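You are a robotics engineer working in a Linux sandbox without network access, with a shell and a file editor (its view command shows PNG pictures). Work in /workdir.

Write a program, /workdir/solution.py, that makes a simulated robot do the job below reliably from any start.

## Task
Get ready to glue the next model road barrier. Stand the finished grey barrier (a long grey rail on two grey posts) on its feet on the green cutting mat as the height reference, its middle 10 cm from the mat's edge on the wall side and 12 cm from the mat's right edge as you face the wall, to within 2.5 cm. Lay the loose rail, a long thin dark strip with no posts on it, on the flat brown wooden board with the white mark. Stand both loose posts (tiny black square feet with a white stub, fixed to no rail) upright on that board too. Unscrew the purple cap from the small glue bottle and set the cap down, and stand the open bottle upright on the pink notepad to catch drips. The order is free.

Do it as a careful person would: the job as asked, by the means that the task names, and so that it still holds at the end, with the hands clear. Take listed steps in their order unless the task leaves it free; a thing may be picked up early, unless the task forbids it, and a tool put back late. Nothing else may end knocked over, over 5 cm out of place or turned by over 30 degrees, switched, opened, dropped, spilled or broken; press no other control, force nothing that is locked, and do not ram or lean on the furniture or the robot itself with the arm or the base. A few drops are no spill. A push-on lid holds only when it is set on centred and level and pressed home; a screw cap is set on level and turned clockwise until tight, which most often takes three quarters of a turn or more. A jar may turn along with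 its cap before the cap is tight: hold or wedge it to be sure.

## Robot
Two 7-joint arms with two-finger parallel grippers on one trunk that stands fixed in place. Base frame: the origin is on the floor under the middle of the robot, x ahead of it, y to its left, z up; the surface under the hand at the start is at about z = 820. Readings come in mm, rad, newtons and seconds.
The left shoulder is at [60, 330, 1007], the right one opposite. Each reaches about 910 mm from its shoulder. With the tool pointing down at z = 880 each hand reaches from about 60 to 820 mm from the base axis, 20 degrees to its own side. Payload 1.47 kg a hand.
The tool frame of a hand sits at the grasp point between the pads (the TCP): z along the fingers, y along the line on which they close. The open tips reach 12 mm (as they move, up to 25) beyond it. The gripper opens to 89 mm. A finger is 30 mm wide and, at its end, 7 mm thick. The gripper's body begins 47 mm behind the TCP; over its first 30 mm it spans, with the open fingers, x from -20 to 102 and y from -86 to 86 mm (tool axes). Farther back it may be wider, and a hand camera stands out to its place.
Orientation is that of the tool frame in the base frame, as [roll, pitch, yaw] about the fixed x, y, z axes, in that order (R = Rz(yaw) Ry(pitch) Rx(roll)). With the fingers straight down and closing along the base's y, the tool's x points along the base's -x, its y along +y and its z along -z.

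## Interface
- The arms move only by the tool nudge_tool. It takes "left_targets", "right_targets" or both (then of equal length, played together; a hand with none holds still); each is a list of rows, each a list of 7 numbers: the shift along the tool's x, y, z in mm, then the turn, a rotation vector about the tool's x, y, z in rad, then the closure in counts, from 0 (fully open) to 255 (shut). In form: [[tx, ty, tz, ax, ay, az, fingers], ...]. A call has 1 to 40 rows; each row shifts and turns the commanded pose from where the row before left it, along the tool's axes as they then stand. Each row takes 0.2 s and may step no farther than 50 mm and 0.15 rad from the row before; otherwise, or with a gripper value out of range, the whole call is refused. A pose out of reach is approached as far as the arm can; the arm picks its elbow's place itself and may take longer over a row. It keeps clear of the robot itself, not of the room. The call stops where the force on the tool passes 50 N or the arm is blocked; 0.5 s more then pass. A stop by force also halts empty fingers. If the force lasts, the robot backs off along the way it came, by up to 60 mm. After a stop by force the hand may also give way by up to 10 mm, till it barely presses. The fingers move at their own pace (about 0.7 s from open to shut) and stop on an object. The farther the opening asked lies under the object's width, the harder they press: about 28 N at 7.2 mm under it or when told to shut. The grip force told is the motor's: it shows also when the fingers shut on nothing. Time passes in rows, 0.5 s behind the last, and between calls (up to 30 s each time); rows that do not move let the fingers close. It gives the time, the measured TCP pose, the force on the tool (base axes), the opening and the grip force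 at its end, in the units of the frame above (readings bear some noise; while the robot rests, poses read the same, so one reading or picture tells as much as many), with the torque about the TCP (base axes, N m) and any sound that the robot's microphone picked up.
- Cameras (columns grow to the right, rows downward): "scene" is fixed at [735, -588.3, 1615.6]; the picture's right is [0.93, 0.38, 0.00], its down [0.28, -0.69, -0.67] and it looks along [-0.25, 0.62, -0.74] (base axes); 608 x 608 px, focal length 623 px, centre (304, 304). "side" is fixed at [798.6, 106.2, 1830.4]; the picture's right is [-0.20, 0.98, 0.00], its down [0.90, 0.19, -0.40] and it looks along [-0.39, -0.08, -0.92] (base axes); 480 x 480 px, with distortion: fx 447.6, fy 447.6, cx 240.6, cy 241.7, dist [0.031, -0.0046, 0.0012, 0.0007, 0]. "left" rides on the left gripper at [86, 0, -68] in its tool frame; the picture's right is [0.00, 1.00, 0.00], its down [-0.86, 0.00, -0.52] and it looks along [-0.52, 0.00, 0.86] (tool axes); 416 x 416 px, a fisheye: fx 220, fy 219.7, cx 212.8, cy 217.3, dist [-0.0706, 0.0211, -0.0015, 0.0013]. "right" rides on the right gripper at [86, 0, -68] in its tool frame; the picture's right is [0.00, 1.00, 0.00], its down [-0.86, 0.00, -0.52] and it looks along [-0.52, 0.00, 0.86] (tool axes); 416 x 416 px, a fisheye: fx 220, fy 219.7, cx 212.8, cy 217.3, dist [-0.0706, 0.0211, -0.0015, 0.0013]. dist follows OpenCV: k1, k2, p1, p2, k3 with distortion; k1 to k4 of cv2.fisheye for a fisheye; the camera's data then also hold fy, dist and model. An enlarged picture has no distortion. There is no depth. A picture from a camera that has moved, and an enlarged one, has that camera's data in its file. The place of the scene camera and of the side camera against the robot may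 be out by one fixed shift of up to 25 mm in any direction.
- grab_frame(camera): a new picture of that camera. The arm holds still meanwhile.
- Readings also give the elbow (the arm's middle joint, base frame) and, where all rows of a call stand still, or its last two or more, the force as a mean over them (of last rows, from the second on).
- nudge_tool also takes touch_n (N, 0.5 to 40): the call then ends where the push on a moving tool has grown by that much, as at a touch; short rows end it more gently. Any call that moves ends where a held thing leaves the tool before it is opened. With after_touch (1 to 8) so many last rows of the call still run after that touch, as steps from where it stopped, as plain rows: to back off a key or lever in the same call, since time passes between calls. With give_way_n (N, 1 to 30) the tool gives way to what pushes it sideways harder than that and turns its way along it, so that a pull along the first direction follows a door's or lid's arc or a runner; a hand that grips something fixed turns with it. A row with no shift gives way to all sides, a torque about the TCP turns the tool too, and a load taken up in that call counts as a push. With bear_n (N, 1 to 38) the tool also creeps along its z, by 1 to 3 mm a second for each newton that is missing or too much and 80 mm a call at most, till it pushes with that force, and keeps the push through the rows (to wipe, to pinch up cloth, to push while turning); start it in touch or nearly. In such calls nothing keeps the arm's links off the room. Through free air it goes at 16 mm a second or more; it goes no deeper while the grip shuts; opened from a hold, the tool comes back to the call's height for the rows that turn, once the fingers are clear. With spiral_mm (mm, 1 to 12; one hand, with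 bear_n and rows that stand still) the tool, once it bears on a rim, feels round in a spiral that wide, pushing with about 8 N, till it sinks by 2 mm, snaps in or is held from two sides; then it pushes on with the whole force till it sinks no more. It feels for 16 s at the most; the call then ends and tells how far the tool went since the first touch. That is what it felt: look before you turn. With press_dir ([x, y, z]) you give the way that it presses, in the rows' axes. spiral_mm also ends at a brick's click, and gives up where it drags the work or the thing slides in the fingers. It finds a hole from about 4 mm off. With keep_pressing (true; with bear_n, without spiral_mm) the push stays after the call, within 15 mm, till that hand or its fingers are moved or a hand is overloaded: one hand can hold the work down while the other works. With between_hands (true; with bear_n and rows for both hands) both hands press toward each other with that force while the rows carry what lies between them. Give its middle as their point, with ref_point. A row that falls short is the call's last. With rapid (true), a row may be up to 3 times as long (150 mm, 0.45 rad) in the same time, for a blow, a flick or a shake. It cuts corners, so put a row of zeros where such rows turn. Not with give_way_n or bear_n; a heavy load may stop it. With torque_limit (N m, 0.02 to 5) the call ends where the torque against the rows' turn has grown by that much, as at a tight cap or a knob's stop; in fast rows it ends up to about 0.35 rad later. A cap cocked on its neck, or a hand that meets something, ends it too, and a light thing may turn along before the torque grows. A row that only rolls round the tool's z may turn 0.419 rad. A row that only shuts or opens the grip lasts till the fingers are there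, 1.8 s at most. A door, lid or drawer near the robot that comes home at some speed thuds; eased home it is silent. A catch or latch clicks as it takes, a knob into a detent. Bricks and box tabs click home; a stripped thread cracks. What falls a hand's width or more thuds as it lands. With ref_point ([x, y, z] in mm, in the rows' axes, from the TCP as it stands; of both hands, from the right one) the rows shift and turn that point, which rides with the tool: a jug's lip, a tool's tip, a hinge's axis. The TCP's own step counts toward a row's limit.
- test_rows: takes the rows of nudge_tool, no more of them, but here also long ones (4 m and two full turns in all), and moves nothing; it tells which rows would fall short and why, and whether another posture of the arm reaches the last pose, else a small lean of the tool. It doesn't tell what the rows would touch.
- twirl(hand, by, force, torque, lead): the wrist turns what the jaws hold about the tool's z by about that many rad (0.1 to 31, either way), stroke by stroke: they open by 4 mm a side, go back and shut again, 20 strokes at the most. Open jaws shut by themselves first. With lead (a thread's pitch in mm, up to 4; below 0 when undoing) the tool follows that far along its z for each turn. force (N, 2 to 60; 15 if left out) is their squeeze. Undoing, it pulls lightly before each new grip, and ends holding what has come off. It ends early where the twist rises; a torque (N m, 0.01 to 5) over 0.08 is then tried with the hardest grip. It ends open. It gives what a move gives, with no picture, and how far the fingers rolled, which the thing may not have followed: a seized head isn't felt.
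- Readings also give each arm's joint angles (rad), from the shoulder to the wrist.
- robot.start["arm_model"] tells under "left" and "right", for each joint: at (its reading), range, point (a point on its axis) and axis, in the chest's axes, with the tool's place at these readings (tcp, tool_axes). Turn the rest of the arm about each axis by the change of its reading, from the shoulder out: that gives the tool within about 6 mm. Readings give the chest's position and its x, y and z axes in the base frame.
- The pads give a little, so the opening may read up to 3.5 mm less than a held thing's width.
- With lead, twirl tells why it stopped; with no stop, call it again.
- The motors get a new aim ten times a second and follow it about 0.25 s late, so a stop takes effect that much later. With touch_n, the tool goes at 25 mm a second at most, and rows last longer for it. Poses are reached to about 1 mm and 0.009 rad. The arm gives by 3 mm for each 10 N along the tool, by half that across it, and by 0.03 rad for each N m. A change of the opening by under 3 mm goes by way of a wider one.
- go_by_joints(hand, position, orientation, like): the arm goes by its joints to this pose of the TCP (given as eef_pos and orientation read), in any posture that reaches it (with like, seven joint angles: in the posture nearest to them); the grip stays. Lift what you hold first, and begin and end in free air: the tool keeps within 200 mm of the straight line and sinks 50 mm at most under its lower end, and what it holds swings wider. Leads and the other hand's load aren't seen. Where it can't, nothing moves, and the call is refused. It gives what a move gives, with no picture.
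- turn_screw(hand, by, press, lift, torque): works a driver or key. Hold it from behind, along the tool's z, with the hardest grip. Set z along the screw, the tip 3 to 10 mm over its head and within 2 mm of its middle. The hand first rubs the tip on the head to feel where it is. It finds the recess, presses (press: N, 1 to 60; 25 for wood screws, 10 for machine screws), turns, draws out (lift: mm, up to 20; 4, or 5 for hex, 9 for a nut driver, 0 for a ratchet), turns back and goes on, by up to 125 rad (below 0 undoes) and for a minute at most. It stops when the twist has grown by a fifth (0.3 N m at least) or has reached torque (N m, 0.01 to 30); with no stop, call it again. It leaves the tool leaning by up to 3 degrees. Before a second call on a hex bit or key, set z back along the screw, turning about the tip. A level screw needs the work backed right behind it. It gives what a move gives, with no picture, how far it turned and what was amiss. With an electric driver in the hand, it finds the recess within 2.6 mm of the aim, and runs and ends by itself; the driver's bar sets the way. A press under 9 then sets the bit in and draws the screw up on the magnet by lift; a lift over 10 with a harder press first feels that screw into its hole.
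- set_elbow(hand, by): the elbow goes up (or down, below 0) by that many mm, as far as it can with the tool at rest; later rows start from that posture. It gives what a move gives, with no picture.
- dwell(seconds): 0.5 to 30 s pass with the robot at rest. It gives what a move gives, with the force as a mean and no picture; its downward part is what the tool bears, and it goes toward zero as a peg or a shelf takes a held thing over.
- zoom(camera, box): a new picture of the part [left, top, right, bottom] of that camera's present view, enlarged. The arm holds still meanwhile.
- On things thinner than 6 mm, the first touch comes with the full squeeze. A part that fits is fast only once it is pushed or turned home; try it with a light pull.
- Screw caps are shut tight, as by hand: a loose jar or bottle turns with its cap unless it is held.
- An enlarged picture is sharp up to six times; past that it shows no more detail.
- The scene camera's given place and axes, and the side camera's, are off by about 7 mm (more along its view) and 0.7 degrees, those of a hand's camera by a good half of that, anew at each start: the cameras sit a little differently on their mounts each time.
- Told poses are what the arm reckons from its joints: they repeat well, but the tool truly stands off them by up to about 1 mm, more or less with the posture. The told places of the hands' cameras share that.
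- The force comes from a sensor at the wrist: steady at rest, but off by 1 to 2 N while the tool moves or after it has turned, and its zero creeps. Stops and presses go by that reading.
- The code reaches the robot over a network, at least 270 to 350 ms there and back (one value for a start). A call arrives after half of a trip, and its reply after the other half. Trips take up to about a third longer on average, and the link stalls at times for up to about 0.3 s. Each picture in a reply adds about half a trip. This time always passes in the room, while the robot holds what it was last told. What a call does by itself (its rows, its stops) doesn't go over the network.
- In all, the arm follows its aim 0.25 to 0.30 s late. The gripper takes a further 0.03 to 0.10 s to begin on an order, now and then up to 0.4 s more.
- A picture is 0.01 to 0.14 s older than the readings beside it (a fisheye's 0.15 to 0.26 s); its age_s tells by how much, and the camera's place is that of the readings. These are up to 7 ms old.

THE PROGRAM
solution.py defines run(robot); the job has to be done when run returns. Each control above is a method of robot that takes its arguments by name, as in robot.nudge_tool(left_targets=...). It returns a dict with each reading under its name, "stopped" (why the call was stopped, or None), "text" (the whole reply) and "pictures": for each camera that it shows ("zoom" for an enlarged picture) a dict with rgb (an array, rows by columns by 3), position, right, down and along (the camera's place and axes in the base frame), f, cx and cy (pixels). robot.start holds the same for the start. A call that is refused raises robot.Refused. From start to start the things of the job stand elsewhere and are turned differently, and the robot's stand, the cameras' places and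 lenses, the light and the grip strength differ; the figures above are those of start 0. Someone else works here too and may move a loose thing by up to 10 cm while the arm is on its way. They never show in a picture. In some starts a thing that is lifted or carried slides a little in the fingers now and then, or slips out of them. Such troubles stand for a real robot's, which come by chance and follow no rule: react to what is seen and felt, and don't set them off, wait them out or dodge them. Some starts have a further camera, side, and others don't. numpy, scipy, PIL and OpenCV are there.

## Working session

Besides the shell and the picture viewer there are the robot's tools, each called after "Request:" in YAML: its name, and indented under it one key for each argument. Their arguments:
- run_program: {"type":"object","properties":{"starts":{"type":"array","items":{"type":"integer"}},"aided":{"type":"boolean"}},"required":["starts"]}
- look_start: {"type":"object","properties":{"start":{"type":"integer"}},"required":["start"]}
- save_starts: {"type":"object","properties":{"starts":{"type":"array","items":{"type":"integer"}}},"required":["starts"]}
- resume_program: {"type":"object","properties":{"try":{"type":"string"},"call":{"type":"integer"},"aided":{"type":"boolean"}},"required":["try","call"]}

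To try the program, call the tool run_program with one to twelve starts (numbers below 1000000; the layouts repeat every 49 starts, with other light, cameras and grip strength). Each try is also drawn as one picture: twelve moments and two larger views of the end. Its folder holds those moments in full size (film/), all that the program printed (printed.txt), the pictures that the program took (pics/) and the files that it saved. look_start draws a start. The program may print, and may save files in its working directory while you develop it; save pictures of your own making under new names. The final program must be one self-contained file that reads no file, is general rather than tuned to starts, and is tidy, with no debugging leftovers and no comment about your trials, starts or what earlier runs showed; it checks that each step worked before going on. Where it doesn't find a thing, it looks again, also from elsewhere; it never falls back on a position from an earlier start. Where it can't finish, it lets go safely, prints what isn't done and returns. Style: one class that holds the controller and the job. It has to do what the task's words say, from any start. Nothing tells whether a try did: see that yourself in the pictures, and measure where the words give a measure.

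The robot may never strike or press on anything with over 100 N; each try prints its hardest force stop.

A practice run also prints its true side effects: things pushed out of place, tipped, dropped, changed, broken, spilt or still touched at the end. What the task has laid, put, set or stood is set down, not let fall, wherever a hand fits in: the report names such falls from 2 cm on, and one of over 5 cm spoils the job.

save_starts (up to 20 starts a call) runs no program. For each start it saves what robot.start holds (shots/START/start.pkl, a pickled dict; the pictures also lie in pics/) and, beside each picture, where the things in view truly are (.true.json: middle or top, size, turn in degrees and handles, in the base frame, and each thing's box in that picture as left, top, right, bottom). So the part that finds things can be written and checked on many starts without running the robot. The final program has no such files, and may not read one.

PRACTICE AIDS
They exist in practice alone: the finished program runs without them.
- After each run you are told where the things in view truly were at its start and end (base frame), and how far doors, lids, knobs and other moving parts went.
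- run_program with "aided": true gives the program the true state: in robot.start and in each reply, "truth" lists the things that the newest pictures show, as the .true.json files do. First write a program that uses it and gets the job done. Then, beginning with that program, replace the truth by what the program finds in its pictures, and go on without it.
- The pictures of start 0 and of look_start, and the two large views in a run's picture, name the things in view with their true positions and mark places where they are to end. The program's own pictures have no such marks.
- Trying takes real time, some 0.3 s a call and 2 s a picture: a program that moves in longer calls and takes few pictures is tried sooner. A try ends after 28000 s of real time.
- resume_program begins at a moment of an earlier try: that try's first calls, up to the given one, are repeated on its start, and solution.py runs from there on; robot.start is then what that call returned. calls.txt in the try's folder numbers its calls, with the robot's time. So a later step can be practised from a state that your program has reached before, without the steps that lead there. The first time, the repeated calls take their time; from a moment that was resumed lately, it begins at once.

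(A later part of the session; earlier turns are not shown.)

```bash
cd /workdir && sed -n 420,800p main.py
```

```text
            "white": white,
        }
        channels = {colour: (255 * image).astype(np.uint8) for colour, image in channels.items()}
        return SimpleNamespace(shot=shot, eye=eye, seen=seen, rgb=rgb, channels=channels)

    @staticmethod
    def pixels(view, points):
        offset = points - view.eye
        return VIEW_C + VIEW_F * offset[..., :2] / np.maximum(-offset[..., 2:], 20)

    def sample(self, view, image, points):
        """The image's values at those of the points that the view shows, and which those are."""
        column, row = np.rint(self.pixels(view, points)).astype(int).clip(0, 2 * VIEW_C - 1).T
        shown = view.seen[row, column] & (np.minimum(row, column) > 0) & (np.maximum(row, column) < 2 * VIEW_C - 1)
        return image[row[shown], column[shown]], shown

    # ------------------------------------------------------------------ finding things

    def silhouette(self, view, kind, at, scale=1.0):
        """A thing's outline in a view, the band in which it is compared, and their top left pixel."""
        outlines = [scale * self.pixels(view, placed(part, at)) for part in MODELS[kind].parts]
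        rim = int(np.clip((18 if kind == "mat" else 6) * scale * VIEW_F / max(view.eye[2] - at[2], 20), 3, 18))
        corner = np.floor(np.vstack(outlines).min(0)).astype(int) - rim - 1
        size = np.ceil(np.vstack(outlines).max(0)).astype(int) + rim + 2 - corner
        image = np.zeros(size[::-1], np.uint8)
        for outline in outlines:
            cv2.fillConvexPoly(image, cv2.convexHull(((outline - corner) * 16).astype(np.int32)), 255, cv2.LINE_AA, 4)
        band = cv2.morphologyEx(image, cv2.MORPH_GRADIENT, np.ones((2 * rim + 1,) * 2, np.uint8)) > 127
        return image, band, corner

    def agreement(self, view, kind, at):
        """Correlation of a thing's outline with a view, and the share of the outline in sight."""
        image, band, corner = self.silhouette(view, kind, at)
        low, high = corner.clip(0, 2 * VIEW_C), (corner + image.shape[::-1]).clip(0, 2 * VIEW_C)
        if (high <= low).any():
            return 0.0, 0.0
        window = np.s_[low[1]:high[1], low[0]:high[0]]
        inner = np.s_[low[1] - corner[1]:high[1] - corner[1], low[0] - corner[0]:high[0] - corner[0]]
        shown = band[inner] & view.seen[window]
        if shown.sum() < 30:
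            return 0.0, 0.0
        drawn, found = image[inner][shown] / 255, view.channels[MODELS[kind].colour][window][shown] / 255
        covariance = np.mean((drawn - drawn.mean()) * found)
        return covariance / np.sqrt((drawn.var() + 1e-3) * (found.var() + 4e-3)), shown.sum() / band.sum()

    def fit(self, views, kind, at, stride=3.0):
        """Refine a thing's place till its outline agrees best with the views."""
        shape = MODELS[kind]
        at = np.array(at, float)
        moves = [[1, 0, 0, 0], [0, 1, 0, 0]]
        if shape.symmetry:
            moves.append([0, 0, 0, np.degrees(1 / shape.radius)])
        if kind == "rail" and len(views) > 1:
            moves.append([0, 0, 1, 0])
        moves = np.array(moves, float)

        def misfit(amounts):
            if np.abs(amounts).max() > 25:
                return 1.0
            scores, shares = np.array([self.agreement(view, kind, at + amounts @ moves) for view in views]).T
            return -(scores @ shares) / (shares.sum() + 1e-6)

        simplex = stride * np.vstack([np.zeros(len(moves)), np.eye(len(moves))])
        best = optimize.minimize(misfit, simplex[0], method="Nelder-Mead",
                                 options={"initial_simplex": simplex, "xatol": 0.15, "fatol": 2e-3, "maxfev": 160})
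        at += best.x @ moves
        share = max(self.agreement(view, kind, at)[1] for view in views)
        return SimpleNamespace(kind=kind, at=at, score=-best.fun, share=share)

    def guesses(self, view, kind, near=None, count=5):
        """Rough places of a kind of thing, from sliding and turning its outline over a view."""
        shape = MODELS[kind]
        foot = TABLE if near is None else near[2]
        depth = view.eye[2] - foot
        scale = min(1.0, depth / VIEW_F / max(shape.radius / 42, 1.5))
        colour = {"glue": "purple", "neutral": "grey"}.get(shape.colour, shape.colour)
        image = np.where(view.seen, view.channels[colour] / 255, 0.3).astype(np.float32)
        image = cv2.resize(image, None, fx=scale, fy=scale, interpolation=cv2.INTER_AREA)
        best, best_yaw = np.zeros_like(image), np.zeros_like(image)
        for yaw in range(0, max(shape.symmetry, 1), 3 if shape.radius > 80 else 15):
            drawn, band, corner = self.silhouette(view, kind, [*view.eye[:2], foot, yaw], scale)
            kernel = (band * (drawn - drawn[band].mean())).astype(np.float32)
            anchor = tuple(int(round(scale * VIEW_C - c)) for c in corner)
            response = cv2.filter2D(image, -1, 2 * kernel / np.abs(kernel).sum(), anchor=anchor)
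            best_yaw[response > best] = yaw
            best = np.maximum(best, response)
        peaks = np.argwhere((best == ndimage.maximum_filter(best, 11)) & (best > 0.15))
        levels = [part[:, 2].mean() for part in shape.parts[::2]] if colour == "purple" else [0.0]
        props = np.array([0.0, 15.0, 30.0] if kind == "rail" else [0.0])
        places = []
        for row, column in sorted(peaks, key=lambda peak: -best[tuple(peak)]):
            slope = ((np.array([column, row]) + 0.5) / scale - 0.5 - VIEW_C) / VIEW_F
            spot = view.eye[:2] + slope * depth
            ground = TABLE if kind in SURFACES else self.ground(spot)
            for level, z in product(levels, ground + props):
                at = np.r_[view.eye[:2] + slope * (view.eye[2] - z - level), z, best_yaw[row, column]]
                in_reach = min(apart(at, shoulder) for shoulder in SHOULDER.values()) < 900
                if in_reach and (near is None or apart(at, near) < 140):
                    places.append(at)
        return places[:count * len(levels) * len(props)]

    def genuine(self, view, thing):
        """Tell a thing from others of like outline by its colours and by what adjoins it."""
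        def values(image, xs, ys, z, turn=0):
            return self.sample(view, image, placed(box(xs, ys, [z]), thing.at + [0, 0, 0, turn]))[0]

        def painted(ys, z):
            _, green, blue = values(view.rgb, np.r_[-100:101:2], ys, z).T
            return (blue > 1.2 * green + 0.02).sum() > 0.1 * len(blue)

        if thing.kind == "board":
            face = values(view.rgb, np.r_[-115:116:10], np.r_[-40:41:10], 9)
            mark = values(view.channels["white"], np.r_[-10:11:2], np.r_[-10:11:2], 9)
            wooden = (face[:, 2] < 0.68 * face[:, 0]).sum() > 0.6 * len(face)
            return wooden and (len(mark) < 90 or mark.mean() > 64)
        if thing.kind == "barrier":
            feet = values(view.rgb, np.r_[-78:-61:2, 62:79:2], np.r_[-2:9:2], 3)
            grey = (feet.min(1) > np.maximum(0.14, 0.6 * feet.max(1))) & (feet.min(1) < 0.7)
            return grey.sum() > 0.25 * len(feet) and not painted([-8, -7, -6], 14)
        if thing.kind == "rail":
            cuts = [values(view.rgb[..., 0], x + np.r_[-7:8], np.r_[-12:13], 2) for x in range(-90, 91, 15)]
            cuts = [cut.reshape(15, 25).mean(0) for cut in cuts if len(cut) == 15 * 25]
            widths = sorted(darkening(cut).sum() for cut in cuts if min(cut[0], cut[-1]) > 0.5)
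            return len(widths) > 3 and widths[1] > 0.62 * np.median(widths) and not painted([-4, -2, 0, 2, 4], 2)
        if thing.kind == "post":
            around = values(view.rgb, np.r_[-30:31:4], np.r_[-30:31:4], 0)
            shade = view.rgb[..., around.sum(0).argmax()]
            for turn in (0, 90):
                cuts = [values(shade, [x], np.r_[-20:21], 13, turn) for x in (-28, -24, -20, 20, 24, 28)]
                if sum(len(cut) > 0 and darkening(cut).max() < 0.2 for cut in cuts) < 2:
                    return False
            foot = values(view.rgb[..., 0], np.r_[-9:10], np.r_[-9:10], 3)
            stub = values(view.rgb, np.r_[-5:6], np.r_[-5:6], 19)
            return (foot < 0.5).sum() > 0.2 * len(foot) and stub.min(1).max(initial=0) > 0.55
        return True

    def credible(self, view, thing, least_share):
        return thing.score > MODELS[thing.kind].least_score and thing.share > least_share and self.genuine(view, thing)

    def detect(self, view, kind, least_share, near=None):
        """The things of a kind that a view shows, best first."""
        starts = self.guesses(view, kind, near, 2 if kind in SURFACES else 8 if kind == "post" else 4)
        found = [self.fit([view], kind, at) for at in starts + ([] if near is None else [near])]
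        return distinct(thing for thing in found if self.credible(view, thing, least_share))

    # ------------------------------------------------------------------ the bench as known

    @staticmethod
    def covers(surface, point, margin=0.0):
        """Whether the point lies over a flat thing, at least `margin` from its edges."""
        local = placed([[*(point[:2] - surface.at[:2]), 0]], [0, 0, 0, -surface.at[3]])[0]
        return (np.abs(local[:2]) < MODELS[surface.kind].parts[0].max(0)[:2] - margin).all()

    def ground(self, point):
        return TABLE + max((MODELS[name].height for name in SURFACES
                            if name in self.things and self.covers(self.things[name], point)), default=0)

    def vacant(self, name, at):
        """Whether a thing can be at this place, with nothing else known to stand there."""
        others = [thing for other, thing in self.things.items() if other != name and other not in SURFACES]
        around = np.linalg.norm(GRID - at[:2], axis=2) < 6
        return name in SURFACES or (np.maximum(self.clutter, self.relief(others))[around] > at[2] + 6).mean() < 0.3

    def gather(self, views, kind):
        """The things of a kind that the views agree on, best first."""
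        sightings = [thing for view in views for thing in self.detect(view, kind, 0.5 if kind == "mat" else 0.7)]
        tried, found = [], []
        for sighting in sorted(sightings, key=lambda thing: -thing.score * thing.share):
            if all(np.linalg.norm(sighting.at[:3] - at[:3]) > 8 for at in tried):
                tried.append(sighting.at)
                witnesses = sorted((view for view in views if self.agreement(view, kind, sighting.at)[1] > 0.45),
                                   key=lambda view: np.linalg.norm(view.eye - sighting.at[:3]))[:3]
                thing = self.fit(witnesses, kind, sighting.at)
                fits = [self.fit([view], kind, thing.at, 1.5) for view in witnesses]
                votes = [seen.score - 0.3 * (not self.genuine(view, seen)) - 0.02 * max(apart(seen.at, thing.at) - 5, 0)
                         for view, seen in zip(witnesses, fits)]
                thing.score = (sum(votes) + 0.3) / (len(votes) + 0.5)
                if thing.score > MODELS[kind].least_score - 0.05:
                    found.append(thing)
        return distinct(found)

    def mat_edges(self, view, mat):
        """Points on the mat's edges in a view: the ray to each, the edge's turn and its distance from the middle."""
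        length, depth, _ = MODELS["mat"].parts[0].max(0)
        greenness = view.rgb[..., 1] - view.rgb[..., 0]
        edges = []
        for turn, distance, span in ((0, length, depth), (90, depth, length), (180, length, depth), (270, depth, length)):
            for along in np.arange(25 - span, span - 20, 12):
                line = placed(box(distance + np.r_[-25:25:0.5], [along], [2]), mat.at + [0, 0, 0, turn])
                values, shown = self.sample(view, greenness, line)
                if shown.all() and values[:10].mean() > 0.1 and values[-10:].mean() < -0.05:
                    point = line[ndimage.gaussian_filter1d(values, 4, order=1).argmin()]
                    edges.append([*(point - view.eye), turn, distance])
        return np.reshape(edges, (-1, 5))

    def calibrate(self, views):
        """Solve for how each hand's camera sits on its mount, so that all views of the mat's edges agree."""
        mats = distinct(mat for view in views for mat in self.detect(view, "mat", 0.6))
        if not mats:
            return
        mat = mats[0]
        edges = [self.mat_edges(view, mat) for view in views]
        doubt = np.tile([4.0, 4.0, 4.0, 0.007, 0.007, 0.007], 2)

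        def errors(unknown):
            return dict(zip(SHOULDER, (unknown[:12] * doubt).reshape(2, 6)))

        def residuals(unknown):
            middle, yaw, fringe = mat.at[:2] + unknown[12:14], mat.at[3] + unknown[14], unknown[15]
            misses = [unknown[:12], 0.01 * unknown[12:]]
            for view, seen in zip(views, edges):
                eye, axes = self.camera(view.shot, errors(unknown)[view.shot.hand])
                rays = seen[:, :3] @ self.camera(view.shot, self.lens_error[view.shot.hand])[1] @ axes.T
                points = eye[:2] + rays[:, :2] * (TABLE + 2 - eye[2]) / rays[:, 2:] - middle
                miss = (points * heading(yaw + seen[:, 3]).T).sum(1) - seen[:, 4]
                misses.append(miss * 300 / np.linalg.norm(rays, axis=1) - fringe)
            return np.concatenate(misses)

        self.lens_error = errors(optimize.least_squares(residuals, np.zeros(16), loss="soft_l1", f_scale=0.7).x)

    def chart(self, views):
        """Bound the height of all other things: a point is free if some view sees bare surface through it."""
        bare = []
        for view in views:
            r, g, b = np.moveaxis(cv2.GaussianBlur(view.rgb, (0, 0), 1.0), 2, 0)
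            rough = cv2.blur(np.abs(view.rgb[..., 0] - cv2.blur(view.rgb[..., 0], (5, 5))), (5, 5)) > 0.035
            rough = grown(1 - grown(1 - rough.astype(np.uint8), 7), 9) > 0
            wood = (r > 0.55) & (np.abs(g - 0.79 * r) < 0.07 * r) & (np.abs(b - 0.53 * r) < 0.11 * r) & ~rough
            mat = (cv2.blur(view.channels["green"], (5, 5)) > 153) & (g > 0.4) & (g < 0.95) & (b < 1.12 * g)
            mat |= (grown(mat.astype(np.uint8), 4) & grown(wood.astype(np.uint8), 4)) > 0
            bare.append(grown(cv2.medianBlur(1 - (wood | mat).astype(np.uint8), 3), 2) == 0)
        heights = np.full(GRID.shape[:2], TABLE, np.float32)
        solid = np.ones(heights.shape, bool)
        levels = (0, 8, 14, 20, 27, 35, 45, 60, 80, 105, 135, 170)
        for level, above in zip(levels, levels[1:]):
            points = np.c_[GRID[solid], np.full(solid.sum(), TABLE + level)]
            free = np.zeros(len(points), bool)
            for view, image in zip(views, bare):
                through, shown = self.sample(view, image, points)
                free[shown] |= through
            solid[solid] = ~free
            if level == 0:
                labels, _ = ndimage.label(ndimage.binary_opening(~solid, iterations=2))
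                bench = np.argwhere(labels == 1 + np.bincount(labels.ravel(), minlength=2)[1:].argmax())
                self.on_table = cv2.fillConvexPoly(np.zeros(solid.shape, np.uint8),
                                                   cv2.convexHull(bench[:, ::-1].astype(np.int32)), 1) > 0
                solid &= ndimage.binary_erosion(self.on_table, iterations=2)
            heights[solid] = TABLE + above
        for thing in self.things.values():
            if thing.kind != "mat":
                heights[grown(self.relief([thing]), 3 + MODELS[thing.kind].height // 50) > TABLE] = TABLE
        self.clutter = heights

    @staticmethod
    def relief(things):
        heights = np.full(GRID.shape[:2], TABLE, np.float32)
        for thing in things:
            for part in MODELS[thing.kind].parts:
                outline = (placed(part, thing.at)[:, 1::-1] - GRID[0, 0, ::-1]) / CELL
                mask = cv2.fillConvexPoly(np.zeros(heights.shape, np.uint8),
                                          cv2.convexHull((outline * 16).astype(np.int32)), 1, cv2.LINE_8, 4) > 0
                heights[mask] = np.maximum(heights[mask], thing.at[2] + part[:, 2].max())
        return heights

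    def height_map(self, margin, without=()):
        """Heights of all that is on the bench, and of a hand that holds it there, widened by a margin."""
        things = [thing for name, thing in self.things.items() if name not in without]
        heights = np.maximum(self.clutter, self.relief(things))
        for hand, load in self.held.items():
            if load.name not in without:
                body = np.vstack([filled(part, 3) for part in hand_boxes(self.width(hand))])
                body = self.pose[hand][:3] + body @ self.axes[hand].T
                np.maximum.at(heights, cells(body), body[:, 2])
        return grown(heights, margin / CELL)

    # ------------------------------------------------------------------ looking

    def nearer_hand(self, at):
        return min(SHOULDER, key=lambda hand: apart(at, SHOULDER[hand]) + 0.3 * apart(at, self.pose[hand]))

    def hover(self, hand, spot, height, turn=0):
        """Bring a hand's camera over a spot."""
        facing = bearing(spot - SHOULDER[hand][:2]) + turn
        self.fly(hand, self.within_reach(hand, [*(spot - 60 * heading(facing)), height, facing, 15]))

    def look_round(self, stations):
        shots = []
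        for hand, poses in stations.items():
            self.park(OTHER[hand])
            self.rise(hand)
            self.opening[hand] = WIDE
            for pose in poses:
                self.move(hand, pose)
                shots.append(self.snapshot(hand))
        return shots

    def identify(self, views, name):
        """Pick a thing out from the views of the bench. False if they don't show it."""
        found = [thing for thing in self.gather(views, self.kinds[name]) if self.vacant(name, thing.at)]
        if found:
            self.things[name] = found[0]
        return bool(found)

    def survey(self):
        """Look the whole bench over, find the things and chart what else stands about."""
        shots = [self.snapshot(hand, self.robot.start["pictures"][hand]) for hand in SHOULDER]
        for stations in SURVEYS:
            shots += self.look_round(stations)
            self.calibrate([self.view(shot) for shot in shots])
            views = [self.view(shot) for shot in shots]
            if all([name in self.things or self.identify(views, name) for name in self.kinds]):
                break
        self.chart(views)

    def follow(self, view, name, least_share):
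        """A known thing as a view shows it, where it was or else nearby; None if it is not to be seen."""
        thing = self.things[name]
        least_score = MODELS[thing.kind].least_score
        there = self.fit([view], thing.kind, thing.at)
        unmoved = apart(there.at, thing.at) < 8 and there.share > least_share
        if unmoved and there.score > least_score + 0.15:
            return there
        nearby = self.detect(view, thing.kind, max(least_share, 0.4), thing.at)
        found = [seen for seen in nearby if self.vacant(name, seen.at) and seen.score > unmoved * (there.score + 0.05)]
        return found[0] if found else there if unmoved and there.score > 0.75 * least_score else None

    def glance(self, hand, wanted, least_share=0.6):
        """Take a picture and follow the wanted thing, and any other that was moved. True if it was seen."""
        view = self.view(self.snapshot(hand))
        loads = [load.name for load in self.held.values()]
        self.sighted.discard(wanted)
        for name, thing in self.things.items():
            steep = apart(view.eye, thing.at) < 0.7 * (view.eye[2] - TABLE)
            if name == wanted or name not in loads and steep and self.agreement(view, thing.kind, thing.at)[1] > 0.95:
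                now = self.follow(view, name, least_share if name == wanted else 0.9)
                if now:
                    self.sighted.add(name)
                    if apart(now.at, thing.at) > 10 or name == wanted and not loads:
                        thing.at = now.at
        return wanted in self.sighted

    def gauge_rail(self):
        """Measure how high the rail lies, from two pictures taken to either side of it."""
        rail, views = self.things["rail"], []
        hand = self.nearer_hand(rail.at)
        for side in (-50, 50):
            self.hover(hand, rail.at[:2] + side * heading(rail.at[3] + 90), 960)
            views.append(self.view(self.snapshot(hand)))
        now = distinct(self.fit(views, "rail", [*rail.at[:2], TABLE + z, rail.at[3]]) for z in (0, 10, 20, 30))[0]
        if now.score < 0.85 * MODELS["rail"].least_score:
            raise RuntimeError("the rail is not where it was")
        rail.at = now.at
        if rail.at[2] < self.ground(rail.at) + 6:
            rail.at[2] = self.ground(rail.at)
        else:
            # It is held up in the middle, and its ends hang free.
            self.clutter[cells(placed(filled(slab(220, 70, 0, 1), 2), rail.at))] = max(rail.at[2] - 15, TABLE)
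            self.clutter[cells(placed(filled(slab(66, 120, 0, 1), 2), rail.at))] = rail.at[2]

    def find(self, name):
        """Look at a thing from above; if it isn't there, from other sides, and then all over the bench."""
        if name in self.sighted:
            return
        for turn, height in ((0, 960), (70, 1020)) if name in self.things else ():
            hand = self.nearer_hand(self.things[name].at)
            self.hover(hand, self.things[name].at[:2], height, turn)
            if self.glance(hand, name):
                return
        if not any(self.identify([self.view(shot) for shot in self.look_round(stations)], name) for stations in SURVEYS):
            raise RuntimeError(f"the {name} is nowhere to be seen")

    # ------------------------------------------------------------------ planning

    def free_spots(self, name, near):
        """Level places for a thing, on the bench or the mat and clear of all else, each with its cost."""
        heights = self.height_map(0, [name])
        level = self.on_table & (heights < TABLE + 4) & (grown(heights, 1) == heights)
        clearance = CELL * ndimage.distance_transform_edt(level)
        outline = np.vstack([filled(part, 20) for part in MODELS[self.kinds[name]].parts])
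        spots = np.reshape([[*point, heights[cells(point)], self.things[name].at[3] + turn]
                            for point in GRID[::4, ::4][clearance[::4, ::4] > 25] for turn in (0, -30, 30)], (-1, 4))
```

```bash
cd /workdir && sed -n 800,1200p main.py
```

```text
                            for point in GRID[::4, ::4][clearance[::4, ::4] > 25] for turn in (0, -30, 30)], (-1, 4))
        room = clearance[cells(placed(outline, spots))].min(1)
        costs = 0.2 * np.linalg.norm(spots[:, :2] - near, axis=1) - room.clip(0, 42) + 3 * (spots[:, 2] - TABLE)
        return [(spots[i], costs[i]) for i in np.argsort(costs) if room[i] > 12][:150]

    def barrier_spot(self):
        """10 cm from the mat's edge on the wall side and 12 cm from its right edge."""
        mat = self.things["mat"].at
        half_length, half_depth, top = MODELS["mat"].parts[0].max(0)
        return placed([[half_depth - 100, 120 - half_length, top]], [*mat[:3], wrapped(mat[3] + 90, 180)])[0]

    def goals(self, name):
        """The places where a thing may end, each with its cost."""
        if name == "cap":
            return self.free_spots(name, self.things[name].at[:2])
        surface = self.things[DESTINATIONS[name]]
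        if name == "barrier":
            return [(np.r_[self.barrier_spot(), surface.at[3] + yaw], 0) for yaw in range(0, 360, 10)]
        if name == "bottle":
            spots = [(0, 0, yaw, 0) for yaw in range(0, 360, 20)]
        elif name == "rail":
            spots = [(0, y, yaw, abs(abs(y) - 28) / 2) for y in (-28, -14, 14, 28) for yaw in (0, 180)]
        else:
            spots = [(x, y, yaw, abs(x) - 80) for x in (-100, -80, 80, 100) for y in (-20, 20)
                     for yaw in range(0, 360, 30)]
        top = MODELS[surface.kind].height
        return [(np.r_[placed([[x, y, top]], surface.at)[0], surface.at[3] + yaw], cost) for x, y, yaw, cost in spots]

    def in_place(self, name):
        thing = self.things[name]
        if name == "cap":
            return self.ground(thing.at) < TABLE + 4
        if name == "barrier":
            return apart(thing.at, self.barrier_spot()) < 15
        outline = placed(MODELS[thing.kind].parts[0], thing.at)
        return all(self.covers(self.things[DESTINATIONS[name]], point, 4) for point in outline)

    def effort(self, hand, pose, points, maps):
        """What a pose costs: without bound if out of reach or blocked, more if crowded or awkward."""
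        if not all(self.reaches(hand, raised(pose, by)) for by in (0, 45)) or lift_needed(points, pose, maps[0]) > 1:
            return np.inf
        crowding = sum(cost for cost, heights in zip((60, 12, 12), maps[1:]) if lift_needed(points, pose, heights) > 1)
        twist = abs(pose[3] - bearing(pose[:3] - SHOULDER[hand]))
        return crowding + 0.05 * twist + 0.02 * apart(pose, SHOULDER[hand])

    def clearance_maps(self, name):
        return [self.height_map(margin, [name]) for margin in (0, 4, 8, 16)]

    def best_release(self, hand, name, grasp, goals, maps):
        """The cost and pose of the best way to set a thing down with this grasp."""
        points = laden_points(self.kinds[name], grasp)
        facing = hand_pose(hand, grasp, self.things[name].at)[3]
        poses = [(hand_pose(hand, grasp, goal), cost) for goal, cost in goals]
        return min(((cost + self.effort(hand, pose, points, maps) + 0.05 * abs(pose[3] - facing), pose)
                    for pose, cost in poses), key=lambda option: option[0], default=(np.inf, None))

    def choose_grasp(self, name, goals):
        """The hand and grasp that best take a thing from where it is to one of the goals."""
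        thing, maps = self.things[name], self.clearance_maps(name)
        least, best = np.inf, None
        for (grasp, cost), hand in product(GRASPS[thing.kind].options, SHOULDER):
            points = hand_points(round(grasp[4]), GRASPS[thing.kind].opening)
            cost += self.effort(hand, hand_pose(hand, grasp, thing.at), points, maps)
            if cost + min((extra for _, extra in goals), default=np.inf) < least:
                cost += self.best_release(hand, name, grasp, goals, maps)[0]
                if cost < least:
                    least, best = cost, (hand, grasp)
        if best is None:
            raise RuntimeError(f"no hand can take the {name} to its place")
        return best

    def route(self, hand, end):
        """A low way for the hand and its load to a little above a pose, round tall things if it can be."""
        load, start = self.held[hand], self.pose[hand]
        points = laden_points(self.kinds[load.name], load.grasp)[::2]
        near, wide = self.height_map(4, [load.name]), self.height_map(16, [load.name])
        sideways = heading(bearing(end - start) + 90)
        options = []
        for part, swerve, turned in product((0.2, 0.5, 0.8), range(-150, 151, 50), (0, 0.5, 1)):
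            via = start + (end - start) * [part, part, part, turned, 0] + [*(swerve * sideways), 0, 0, 0]
            way = np.vstack([np.linspace(a, b, int(max(apart(a, b) / 16, abs(a[3] - b[3]) / 6)) + 2)
                             for a, b in ((start, via), (via, end))])
            # Close neighbours at either end are passed by the narrow margin.
            from_ends = np.minimum(*[np.abs(way - pose) @ [1, 1, 0, 1, 0] for pose in (start, end)])
            lifts = np.where(from_ends < 25, lift_needed(points, way, near).clip(0), lift_needed(points, way, wide))
            way[:, 2] = ndimage.maximum_filter1d(way[:, 2] + lifts, 5) + CARRY_GAP
            if all(self.reaches(hand, pose) for pose in way):
                over_bench = way[:, 2] - load.grasp[2] - TABLE
                options.append((over_bench.max() + 0.05 * over_bench.sum() + len(way), way))
        if not options:
            raise RuntimeError(f"there is no way to carry the {load.name}")
        return min(options, key=lambda option: option[0])[1]

    # ------------------------------------------------------------------ handling

    def holds(self, hand, kind):
        narrowest, widest = GRASPS[kind].widths
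        return narrowest < self.width(hand) < widest

    def close_on(self, hand, pose, kind):
        """Bring the open fingers straight down round a thing and shut them on it."""
        self.sighted.clear()
        self.read_pose(hand)
        self.move(hand, [*pose[:2], self.pose[hand][2], *pose[3:]])
        self.grip(hand, GRASPS[kind].opening)
        if self.move(hand, raised(pose, 10 if kind == "rail" else 0), step=5, touch=6):
            if self.pose[hand][2] > pose[2] + 7:
                raise RuntimeError(f"the fingers met something on their way to the {kind}")
            self.move(hand, raised(self.pose[hand], 1))
        # The thin rail is pinched off a surface only while the finger ends press on that.
        if kind == "rail" and self.feel_down(hand, pose[2] - (4 if pose[2] < self.ground(pose) + 20 else 0)):
            self.move(hand, raised(self.pose[hand], -2))
        self.grip(hand, 0)
        if not self.holds(hand, kind):
            self.grip(hand, GRASPS[kind].opening)
            raise RuntimeError(f"the fingers missed the {kind}")

    def take_hold(self, hand, name, grasp):
        """Go over a thing, make sure of its place with a last look, and grip it."""
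        thing = self.things[name]
        planned = hand_pose(hand, grasp, thing.at)
        lift = lift_needed(hand_points(round(grasp[4]), WIDE), planned, self.height_map(12))
        self.fly(hand, raised(planned, max(45, lift + 15)))
        if not self.glance(hand, name, 0.35):
            raise RuntimeError(f"the {name} is no longer under the hand")
        pose = hand_pose(hand, grasp, thing.at)
        if apart(pose, planned) > 7 or abs(pose[3] - planned[3]) > 20:
            raise RuntimeError(f"the {name} is not where it was")
        self.close_on(hand, pose, thing.kind)
        self.held[hand] = SimpleNamespace(name=name, grasp=raised(grasp, self.pose[hand][2] - pose[2]), lifted=False)

    def carry(self, hand, end):
        load = self.held[hand]
        way = self.route(hand, end)
        load.lifted = True
        try:
            self.move(hand, way[0], step=8)
            self.move(hand, *way[1:])
        finally:
            self.things[load.name].at = load_place(load.grasp, self.pose[hand])
        if not self.holds(hand, self.kinds[load.name]):
            raise RuntimeError(f"the {load.name} slipped out of the fingers")

    def deliver(self, hand, goals):
        """Carry the hand's load to over the best of the goals."""
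        load = self.held[hand]
        cost, pose = self.best_release(hand, load.name, load.grasp, goals, self.clearance_maps(load.name))
        if cost == np.inf:
            raise RuntimeError(f"there is no room for the {load.name}")
        self.carry(hand, pose)

    def set_down(self, hand):
        """Lower the hand's load till it rests, let go of it and draw the hand up."""
        self.sighted.clear()
        load = self.held.pop(hand)
        thing = self.things[load.name]
        if self.holds(hand, thing.kind):
            rest = self.ground(thing.at) + load.grasp[2]
            if self.pose[hand][2] > rest + CARRY_GAP + 10:
                self.move(hand, raised(self.pose[hand], rest + CARRY_GAP - self.pose[hand][2]), step=3, touch=4)
            self.feel_down(hand, TABLE + load.grasp[2] - 6)
            self.grip(hand, GRASPS[thing.kind].opening)
        thing.at[2] = self.ground(thing.at)
        self.move(hand, raised(self.pose[hand], max(MODELS[thing.kind].height - load.grasp[2], 0) + 35), step=12)

    def let_go(self):
        """After a trouble: set down what is still held, on a free spot, and take both hands away."""
        self.sighted &= set(SURFACES)
        for hand in SHOULDER:
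            self.read_pose(hand)
            load = self.held.get(hand)
            with suppress(*self.troubles):
                if load and self.holds(hand, self.kinds[load.name]) and load.lifted:
                    self.deliver(hand, self.free_spots(load.name, self.things[load.name].at[:2]))
            with suppress(*self.troubles):
                if load:
                    self.set_down(hand)
                elif self.opening[hand] == 0:
                    self.grip(hand, self.width(hand) + 14)
            try:
                self.park(hand)
            except self.troubles:
                if self.pose[hand][2] > TRAVEL - 10:
                    self.unwind(hand)

    # ------------------------------------------------------------------ the job

    def set_aside(self, name, near):
        spots = self.free_spots(name, near)
        hand, grasp = self.choose_grasp(name, spots)
        self.take_hold(hand, name, grasp)
        self.deliver(hand, spots)
        self.set_down(hand)

    def put_in_place(self, name):
        surface = self.things[DESTINATIONS[name]]
        if name == "rail":
            self.gauge_rail()
        hand, grasp = self.choose_grasp(name, self.goals(name))
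        self.take_hold(hand, name, grasp)
        for _ in range(3):
            aimed_at = surface.at
            self.deliver(hand, self.goals(name))
            if not self.glance(hand, surface.kind, 0.1):
                break
            if surface.at is aimed_at:
                self.set_down(hand)
                return
        raise RuntimeError(f"the {surface.kind} is not where it was")

    def plan_unscrewing(self):
        """A side grasp on the bottle for the right hand, and the left hand's poses through one stroke."""
        bottle, maps = self.things["bottle"], self.clearance_maps("bottle")
        options = []
        for facing, tilt, lean in product(range(70, 131, 15), (68, 60), (28, 35, 42)):
            grasp = np.array([0, 0, 30, facing - bottle.at[3], tilt])
            cost = self.effort("right", hand_pose("right", grasp, bottle.at), hand_points(tilt, 45), maps)
            stroke = [np.r_[bottle.at[:2], bottle.at[2] + CAP_PINCH, facing - turn, lean] for turn in range(225, 129, -5)]
            stroke = [pose for pose in stroke if self.reaches("left", pose) and self.reaches("left", raised(pose, 50))]
            if cost < np.inf and len(stroke) > 9:
                cost += 0.3 * abs(facing - 100) + abs(tilt - 68) + abs(lean - 30) - 2 * len(stroke)
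                options.append((cost, grasp, stroke))
        return min(options, key=lambda option: option[0])[1:] if options else None

    def unscrew(self, stroke):
        """Turn the cap, stroke by stroke, till a light pull lifts it."""
        self.close_on("left", stroke[0], "cap")
        sweep = stroke[-1][3] - stroke[0][3]
        for turned in np.arange(sweep, 1200, sweep):
            self.move("left", *stroke[1:])
            if turned > 260:
                if not self.move("left", raised(stroke[-1], 7), step=1, touch=4):
                    return
                self.move("left", stroke[-1])
            self.grip("left", GRASPS["cap"].opening)
            self.move("left", stroke[0])
            self.grip("left", 0)
            if not self.holds("left", "cap"):
                break
        raise RuntimeError("the cap does not come off")

    def open_bottle(self):
        self.find("bottle")
        if not self.plan_unscrewing():
            self.set_aside("bottle", WORKPLACE)
            self.find("bottle")
        plan = self.plan_unscrewing()
        if not plan:
            raise RuntimeError("the hands cannot both get at the bottle")
        hold, stroke = plan
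        bottle = self.things["bottle"]
        self.take_hold("right", "bottle", hold)
        stroke = [np.r_[bottle.at[:2], pose[2:]] for pose in stroke]
        self.move("left", raised(stroke[0], 90) - [*(70 * heading(stroke[0][3])), 0, 0, 0], raised(stroke[0], 45))
        self.unscrew(stroke)

        grasp = np.array([0, 0, CAP_PINCH - CAP_SEAT, 0, stroke[-1][4]])
        self.kinds.update(bottle="open bottle", cap="cap")
        bottle.kind = "open bottle"
        self.things["cap"] = SimpleNamespace(kind="cap", at=load_place(grasp, self.pose["left"]))
        self.held["left"] = SimpleNamespace(name="cap", grasp=grasp, lifted=True)
        away = heading(self.pose["right"][3])
        self.deliver("left", [(spot, cost) for spot, cost in self.free_spots("cap", bottle.at[:2] + 60 * away)
                              if (spot[:2] - bottle.at[:2]) @ away > 25])
        self.set_down("left")
        self.park("left")
        self.set_down("right")

    def settle(self, name):
        """See whether a thing is in its place, and bring it there if not. True if it was there already."""
        if name in ("cap", "bottle") and "cap" not in self.kinds:
            self.open_bottle()
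            self.find("cap")
            return False
        if DESTINATIONS[name]:
            self.find(DESTINATIONS[name])
        self.find(name)
        if self.in_place(name):
            return True
        if DESTINATIONS[name]:
            self.put_in_place(name)
        else:
            self.set_aside(name, self.things[name].at[:2])
        self.find(name)
        if not self.in_place(name):
            raise RuntimeError(f"the {name} did not end in its place")
        return False

    def attempt(self, step, *arguments):
        """Run a step, and once more after a trouble. Gives its result, or None."""
        for _ in range(2):
            try:
                return step(*arguments)
            except self.troubles as trouble:
                print("Trouble:", trouble)
                self.let_go()
        return None

    def run(self):
        self.attempt(self.survey)
        for _ in range(4):
            undone = [name for name in DESTINATIONS if not self.attempt(self.settle, name)]
            if not undone:
                break
        for hand in SHOULDER:
            self.attempt(self.park, hand)
        print("Not seen in its place: " + ", ".join(undone) if undone else "Everything is in its place.")


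def run(robot):
    GluingSetup(robot).run()
```

```bash
cd /workdir && for f in dev.py drop.py ed.py off.py h.py v.py; do echo "#### $f"; cat $f; done; ls; ls runs | tail -30
```

```text
#### dev.py


import pickle as _pk, time as _time, sys as _sys
class _Proxy:
    def __init__(s, r):
        s.r = r; s.start = r.start; s.Refused = r.Refused; s.log = [('start', {}, r.start)]; s.f = open('trace.txt', 'w', buffering=1); s.j = SimpleNamespace(clutter=0, on_table=0)
    def __getattr__(s, n):
        def call(**k):
            o = getattr(s.r, n)(**k); s.log.append((n, k, o))
            f = _sys._getframe(1); st = []; nm = ""; j = f.f_locals.get("self") or f.f_locals.get("j")
            while f and f.f_code.co_name not in ('run', 'attempt'): st.append(f.f_code.co_name); nm = f.f_locals.get('name', ''); f = f.f_back
            h = 'left' if 'left_targets' in k or 'left' in (k.get('camera'), k.get('hand')) else 'right'
            if n == 'nudge_tool':
                A = Rotation.from_euler('xyz', o[h + '_orientation']).as_matrix()
                P = np.r_[o[h + '_eef_pos'] + PINCH * A[:, 2], wrapped(bearing(A[:, 1]) + 90), np.degrees(np.arctan2(A[2, 0], -A[2, 2]))]
                print(len(s.log) - 1, round(o['time_s']), nm, '<'.join(st[:2] if st[:1] == ["grip"] else st[1:3]), h[0], len(k[h + '_targets']), 'T' if 'touch_n' in k else '', np.round(P, 1).tolist(), 'F', o[h + '_ft_force'], 'w', o[h + '_grip_width'], o[h + '_grasp_force'], (o['stopped'] or '').replace('the force on the tool changed by as much as was asked; the commanded pose now lies on the row\'s line, as far along as the tool got', 'touch'),
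                      [l for l in o['text'].split('\n') if not l.startswith(('left_', 'right_', 'time_s', 'chest', 'left joints', 'right joints', 'stopped', 'stops so'))] or '', file=s.f)
            else:
                print(len(s.log) - 1, nm, n, h, '<'.join(st[1:3]), file=s.f)
                o['belief'] = _pk.dumps((j.things, j.held, j.lens_error, j.kinds, j.pose)); o['where'] = (st, _sys._getframe(2).f_locals.get('wanted'))
                s.j = j
            return o
        return call
    def save(s):
        s.f.close(); _pk.dump(s.log, open('log.pkl', 'wb')); _pk.dump((s.j.clutter, s.j.on_table), open('chart.pkl', 'wb'))
_run = run
def run(robot):
    global print
    p = _Proxy(robot); _print = print
    def print(*a, file=None):
        _print(*a, file=file)
        if file is None: _print('##', *a, file=p.f)
    try: _run(p)
    finally: p.save(); print = _print
#### drop.py


_rng = np.random.default_rng(); _left = dict(DROPS)
_carry = GluingSetup.carry
def _dropping(self, hand, end):
    load = self.held[hand]
    if _left.get(load.name, 0) <= 0 or not -5 < load.grasp[4] < 50: return _carry(self, hand, end)
    _left[load.name] -= 1
    way = self.route(hand, end); load.lifted = True
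    n = int(_rng.integers(1, max(2, len(way) - 3)))
    if EDGE and load.name != 'cap':
        g = [self.ground(load_place(load.grasp, p)) for p in way]; e = np.flatnonzero(np.diff(g))
        if len(e): n = max(1, e[0] + int(_rng.integers(0, 2)))
    self.move(hand, way[0], step=8)
    real = self.closure; count = [0]
    def closure(h):
        count[0] += 1
        return 255 - 2.87 * GRASPS[self.kinds[load.name]].opening if count[0] >= n else real(h)
    self.closure = closure
    try: self.move(hand, *way[1:n + 4])
    finally: del self.closure
    self.things[load.name].at = load_place(load.grasp, self.pose[hand])
    self.opening[hand] = GRASPS[self.kinds[load.name]].opening
    raise RuntimeError(f"test drop {load.name}")
GluingSetup.carry = _dropping
#### ed.py
def sub(*pairs,f='main.py'):
    s=open(f).read()
    for a,b in zip(pairs[::2],pairs[1::2]):
        assert s.count(a)==1,(s.count(a),a)
        s=s.replace(a,b)
    open(f,'w').write(s)
def method(name,new,f='main.py'):
    """replace a whole method (with decorator) by new text"""
    import re
    s=open(f).read()
    m=re.search(r'(    @\w+\n)?    def '+name+r'\(.*?\n(?=\n    (def |@|# ---)|\n\ndef |\Z)',s,re.S);assert m,name
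    open(f,'w').write(s[:m.start()]+(new.strip('\n')+'\n' if new.strip() else '')+s[m.end()+(0 if new.strip() else 1):])
#### off.py
"""offline helpers: load a run's log as shots"""
import pickle,sys,time,glob,numpy as np,cv2
from types import SimpleNamespace
import main as M
from mont import mont
np.set_printoptions(precision=1,suppress=True,linewidth=200)
NAME={'mat':'cutting mat','board':'diorama base board','pad':'sticky notes','barrier':'grey model barrier','rail':'barrier rail','post':'barrier post','bottle':'super glue bottle','open bottle':'super glue bottle','cap':'super glue cap'}
def load(run):
    L=pickle.load(open(run+'/log.pkl','rb'));j=M.GluingSetup(SimpleNamespace(start=L[0][2],Refused=KeyError));shots=[]
    for h in('left','right'):
        s=j.snapshot(h,L[0][2]['pictures'][h]);s.truth=L[0][2].get('truth',[]);s.n=0;shots.append(s)
    for i,(n,k,o) in enumerate(L):
        if 'left_eef_pos' in o: j.state=o
        if n=='grab_frame' and k['camera'] in('left','right'):
            s=j.snapshot(k['camera'],o['pictures'][k['camera']]);s.truth=o.get('truth',[]);s.n=i;shots.append(s)
    return j,shots,L
def err(t,truth):
    c=[x for x in truth if x['name']==NAME[t.kind]]
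    if not c: return np.array([999.,999])
    return min((t.at[:2]-x['centre'][:2] for x in c),key=np.linalg.norm)
def draw(j,v,things,chan=None):
    im=(np.clip(v.rgb*190,0,255) if chan is None else np.repeat(v.channels[chan][...,None]*255,3,2)).astype('u1');im[~v.seen]=im[~v.seen]//2+np.uint8([0,0,60])
    for t in things:
        for p in M.MODELS[t.kind].parts:
            cv2.polylines(im,[cv2.convexHull((j.pixels(v,M.placed(p,t.at))*16).astype('i4'))],True,(255,0,0),1,cv2.LINE_AA,4)
    return im
def at_call(run,n,L=None):
    """controller with the belief it had at picture call n, and the view"""
    L=L or pickle.load(open(run+'/log.pkl','rb'));j=M.GluingSetup(SimpleNamespace(start=L[0][2],Refused=KeyError))
    j.state=[o for _,_,o in L[:n+1] if 'left_eef_pos' in o][-1];_,k,o=L[n];h=k['camera']
    j.things,j.held,j.lens_error,j.kinds,j.pose=pickle.loads(o['belief']);j.clutter,j.on_table=pickle.load(open(run+'/chart.pkl','rb'))
    j.robot.grab_frame=lambda camera:o;j.truth=o.get('truth',[]);j.hand=h;j.where,j.wanted=o['where']
    return j,j.view(j.snapshot(h))
#### h.py
"""history of true moves in a run"""
import pickle,sys,glob,numpy as np
for run in sorted(sum((glob.glob(a) for a in sys.argv[1:]),[])):
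  L=pickle.load(open(run+'/log.pkl','rb'));last={};print(run)
  for i,(n,k,o) in enumerate(L):
    if n not in('grab_frame','start'): continue
    for t in o.get('truth',[]):
        key=t['name'];P=last.setdefault(key,[])
        if not any(np.abs(np.subtract(t['centre'],c)).max()<2 for _,c in P):
            if P and i>14: print(' ',P[-1][0],'->',i,key,[int(x) for x in t['centre']],t.get('yaw'),t.get('foot_top_z'))
        P.append((i,t['centre']))
#### v.py
"""v.py run call[:name] ... : show view, channel and fit"""
from off import *
ims=[];tags=[]
for a in sys.argv[1:]:
    if not a[0].isdigit(): run=a;L=pickle.load(open(run+'/log.pkl','rb'));continue
    n,*name=a.split(':');j,v=at_call(run,int(n),L);name=name[0] if name else j.wanted;t=j.things[name];f=j.fit([v],t.kind,t.at)
    print(n,name,t.at,'->',f.at,round(f.score,2),round(f.share,2),j.genuine(v,f),'err',err(f,j.truth))
    u,w=j.pixels(v,f.at[:3]).astype(int);R=int(min(370,M.MODELS[t.kind].radius*260/(v.eye[2]-830)+35));u,w=np.clip([u,w],R,740-R);c=np.s_[w-R:w+R,u-R:u+R]
    ims+=[draw(j,v,[])[c],draw(j,v,[f],M.MODELS[t.kind].colour)[c]];tags+=[n,name]
mont(ims,"my/a.png",4 if len(ims)<9 else 6,380 if len(ims)<9 else 290,tags)
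base.py
c1.py
cands
d1.py
dev.py
drop.py
e1.py
e2.py
e3.py
e4.py
e5.py
ed.py
g.py
g2.py
h.py
kin.py
main.py
mont.py
my
o1.py
o2.py
off.py
p1.py
p2.py
p3.py
p4.py
p5.py
p6.py
p7.py
p8.py
pics
q.py
runs
shots
solution.py
st1.py
start0
t1.py
t2.py
t3.py
t4.py
t5.py
t6.py
t7.py
t8.py
tab.py
v.py
w.py
012_start4
012_start5
012_start6
012_start7
013_start11
013_start13
013_start16
013_start19
013_start9
014_start10
014_start12
014_start14
014_start15
014_start17
014_start18
014_start8
015_start49
015_start50
015_start52
015_start54
015_start56
015_start58
015_start60
015_start61
016_start51
016_start53
016_start55
016_start57
016_start59
016_start62
```

```bash
cd /workdir && grep -n "##" runs/016_start55/trace.txt | head -40; grep -B6 -m2 "fell short" runs/016_start55/trace.txt | cut -c1-330
```

```text
25:## Trouble: the barrier is not where it was
38:## Trouble: test drop barrier
52:## Trouble: the left hand fell short of its aim
71:## Trouble: the left hand fell short of its aim
89:## Trouble: the left hand fell short of its aim
107:## Trouble: the left hand fell short of its aim
134:## Trouble: test drop rail
157:## Trouble: stopped in row 6 (left hand): the held thing left the tool; the commanded pose is now the measured one
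173:## Trouble: test drop first post
188:## Trouble: the fingers missed the post
201:## Trouble: test drop second post
235:## Trouble: the fingers missed the barrier
251:## Trouble: the fingers missed the barrier
264:## Trouble: the left hand fell short of its aim
282:## Trouble: the left hand fell short of its aim
300:## Trouble: the left hand fell short of its aim
318:## Trouble: the left hand fell short of its aim
363:## Trouble: the fingers missed the post
375:## Trouble: the fingers missed the post
393:## Trouble: the fingers missed the barrier
409:## Trouble: the fingers missed the barrier
421:## Trouble: the left hand fell short of its aim
439:## Trouble: the left hand fell short of its aim
457:## Trouble: the left hand fell short of its aim
476:## Trouble: the left hand fell short of its aim
494:## Trouble: the fingers missed the post
506:## Trouble: the fingers missed the post
524:## Trouble: the fingers missed the barrier
540:## Trouble: the fingers missed the barrier
553:## Trouble: the left hand fell short of its aim
571:## Trouble: the left hand fell short of its aim
589:## Trouble: the left hand fell short of its aim
608:## Trouble: the left hand fell short of its aim
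626:## Trouble: the fingers missed the post
650:## Not seen in its place: barrier, cap, bottle, first post
44 cap grab_frame right glance<take_hold
45 122 cap close_on<take_hold r 1  [531.6, -108.4, 894.2, 84.9, 67.9] F [-0.6, -0.7, 0.7] w 88.8 0.1  
46 124 cap grip<close_on r 2  [530.8, -108.6, 894.2, 84.9, 67.8] F [-0.5, -0.9, 0.7] w 44.5 0.0  
47 126 cap close_on<take_hold r 9 T [531.0, -107.8, 849.5, 84.9, 67.8] F [0.0, 0.3, 0.1] w 44.5 0.1  
48 128 cap grip<close_on r 2  [531.0, -107.8, 849.5, 84.8, 67.8] F [-0.1, 0.3, 0.3] w 26.8 28.1  
49 133 cap open_bottle<settle l 22  [582.9, -56.5, 987.2, -137.9, 27.6] F [0.4, 0.0, 0.0] w 88.8 0.1  ['left hand out of reach, approached as far as the arm can: row 19 (row 19: the arm is stretched; short by 8.0 mm and 0.035 rad)']
## Trouble: the left hand fell short of its aim
--
62 cap grab_frame right glance<take_hold
63 164 cap close_on<take_hold r 1  [532.8, -107.6, 894.4, 84.8, 67.7] F [0.1, 0.1, -0.2] w 88.8 0.0  
64 166 cap grip<close_on r 2  [532.8, -107.8, 894.5, 84.8, 67.8] F [0.0, 0.0, -0.1] w 45.2 0.1  
65 169 cap close_on<take_hold r 9 T [532.4, -107.2, 849.9, 84.9, 67.8] F [-0.1, -0.1, 0.1] w 45.2 0.1  
66 171 cap grip<close_on r 2  [532.2, -107.2, 849.9, 85.0, 67.8] F [-0.2, 0.1, 0.1] w 26.8 28.1  
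67 175 cap open_bottle<settle l 22  [582.9, -55.5, 989.7, -137.8, 27.7] F [0.0, 0.1, 0.3] w 88.8 0.1  ['left hand out of reach, approached as far as the arm can: row 19 (row 19: the arm is stretched; short by 8.0 mm and 0.035 rad)']
## Trouble: the left hand fell short of its aim
```

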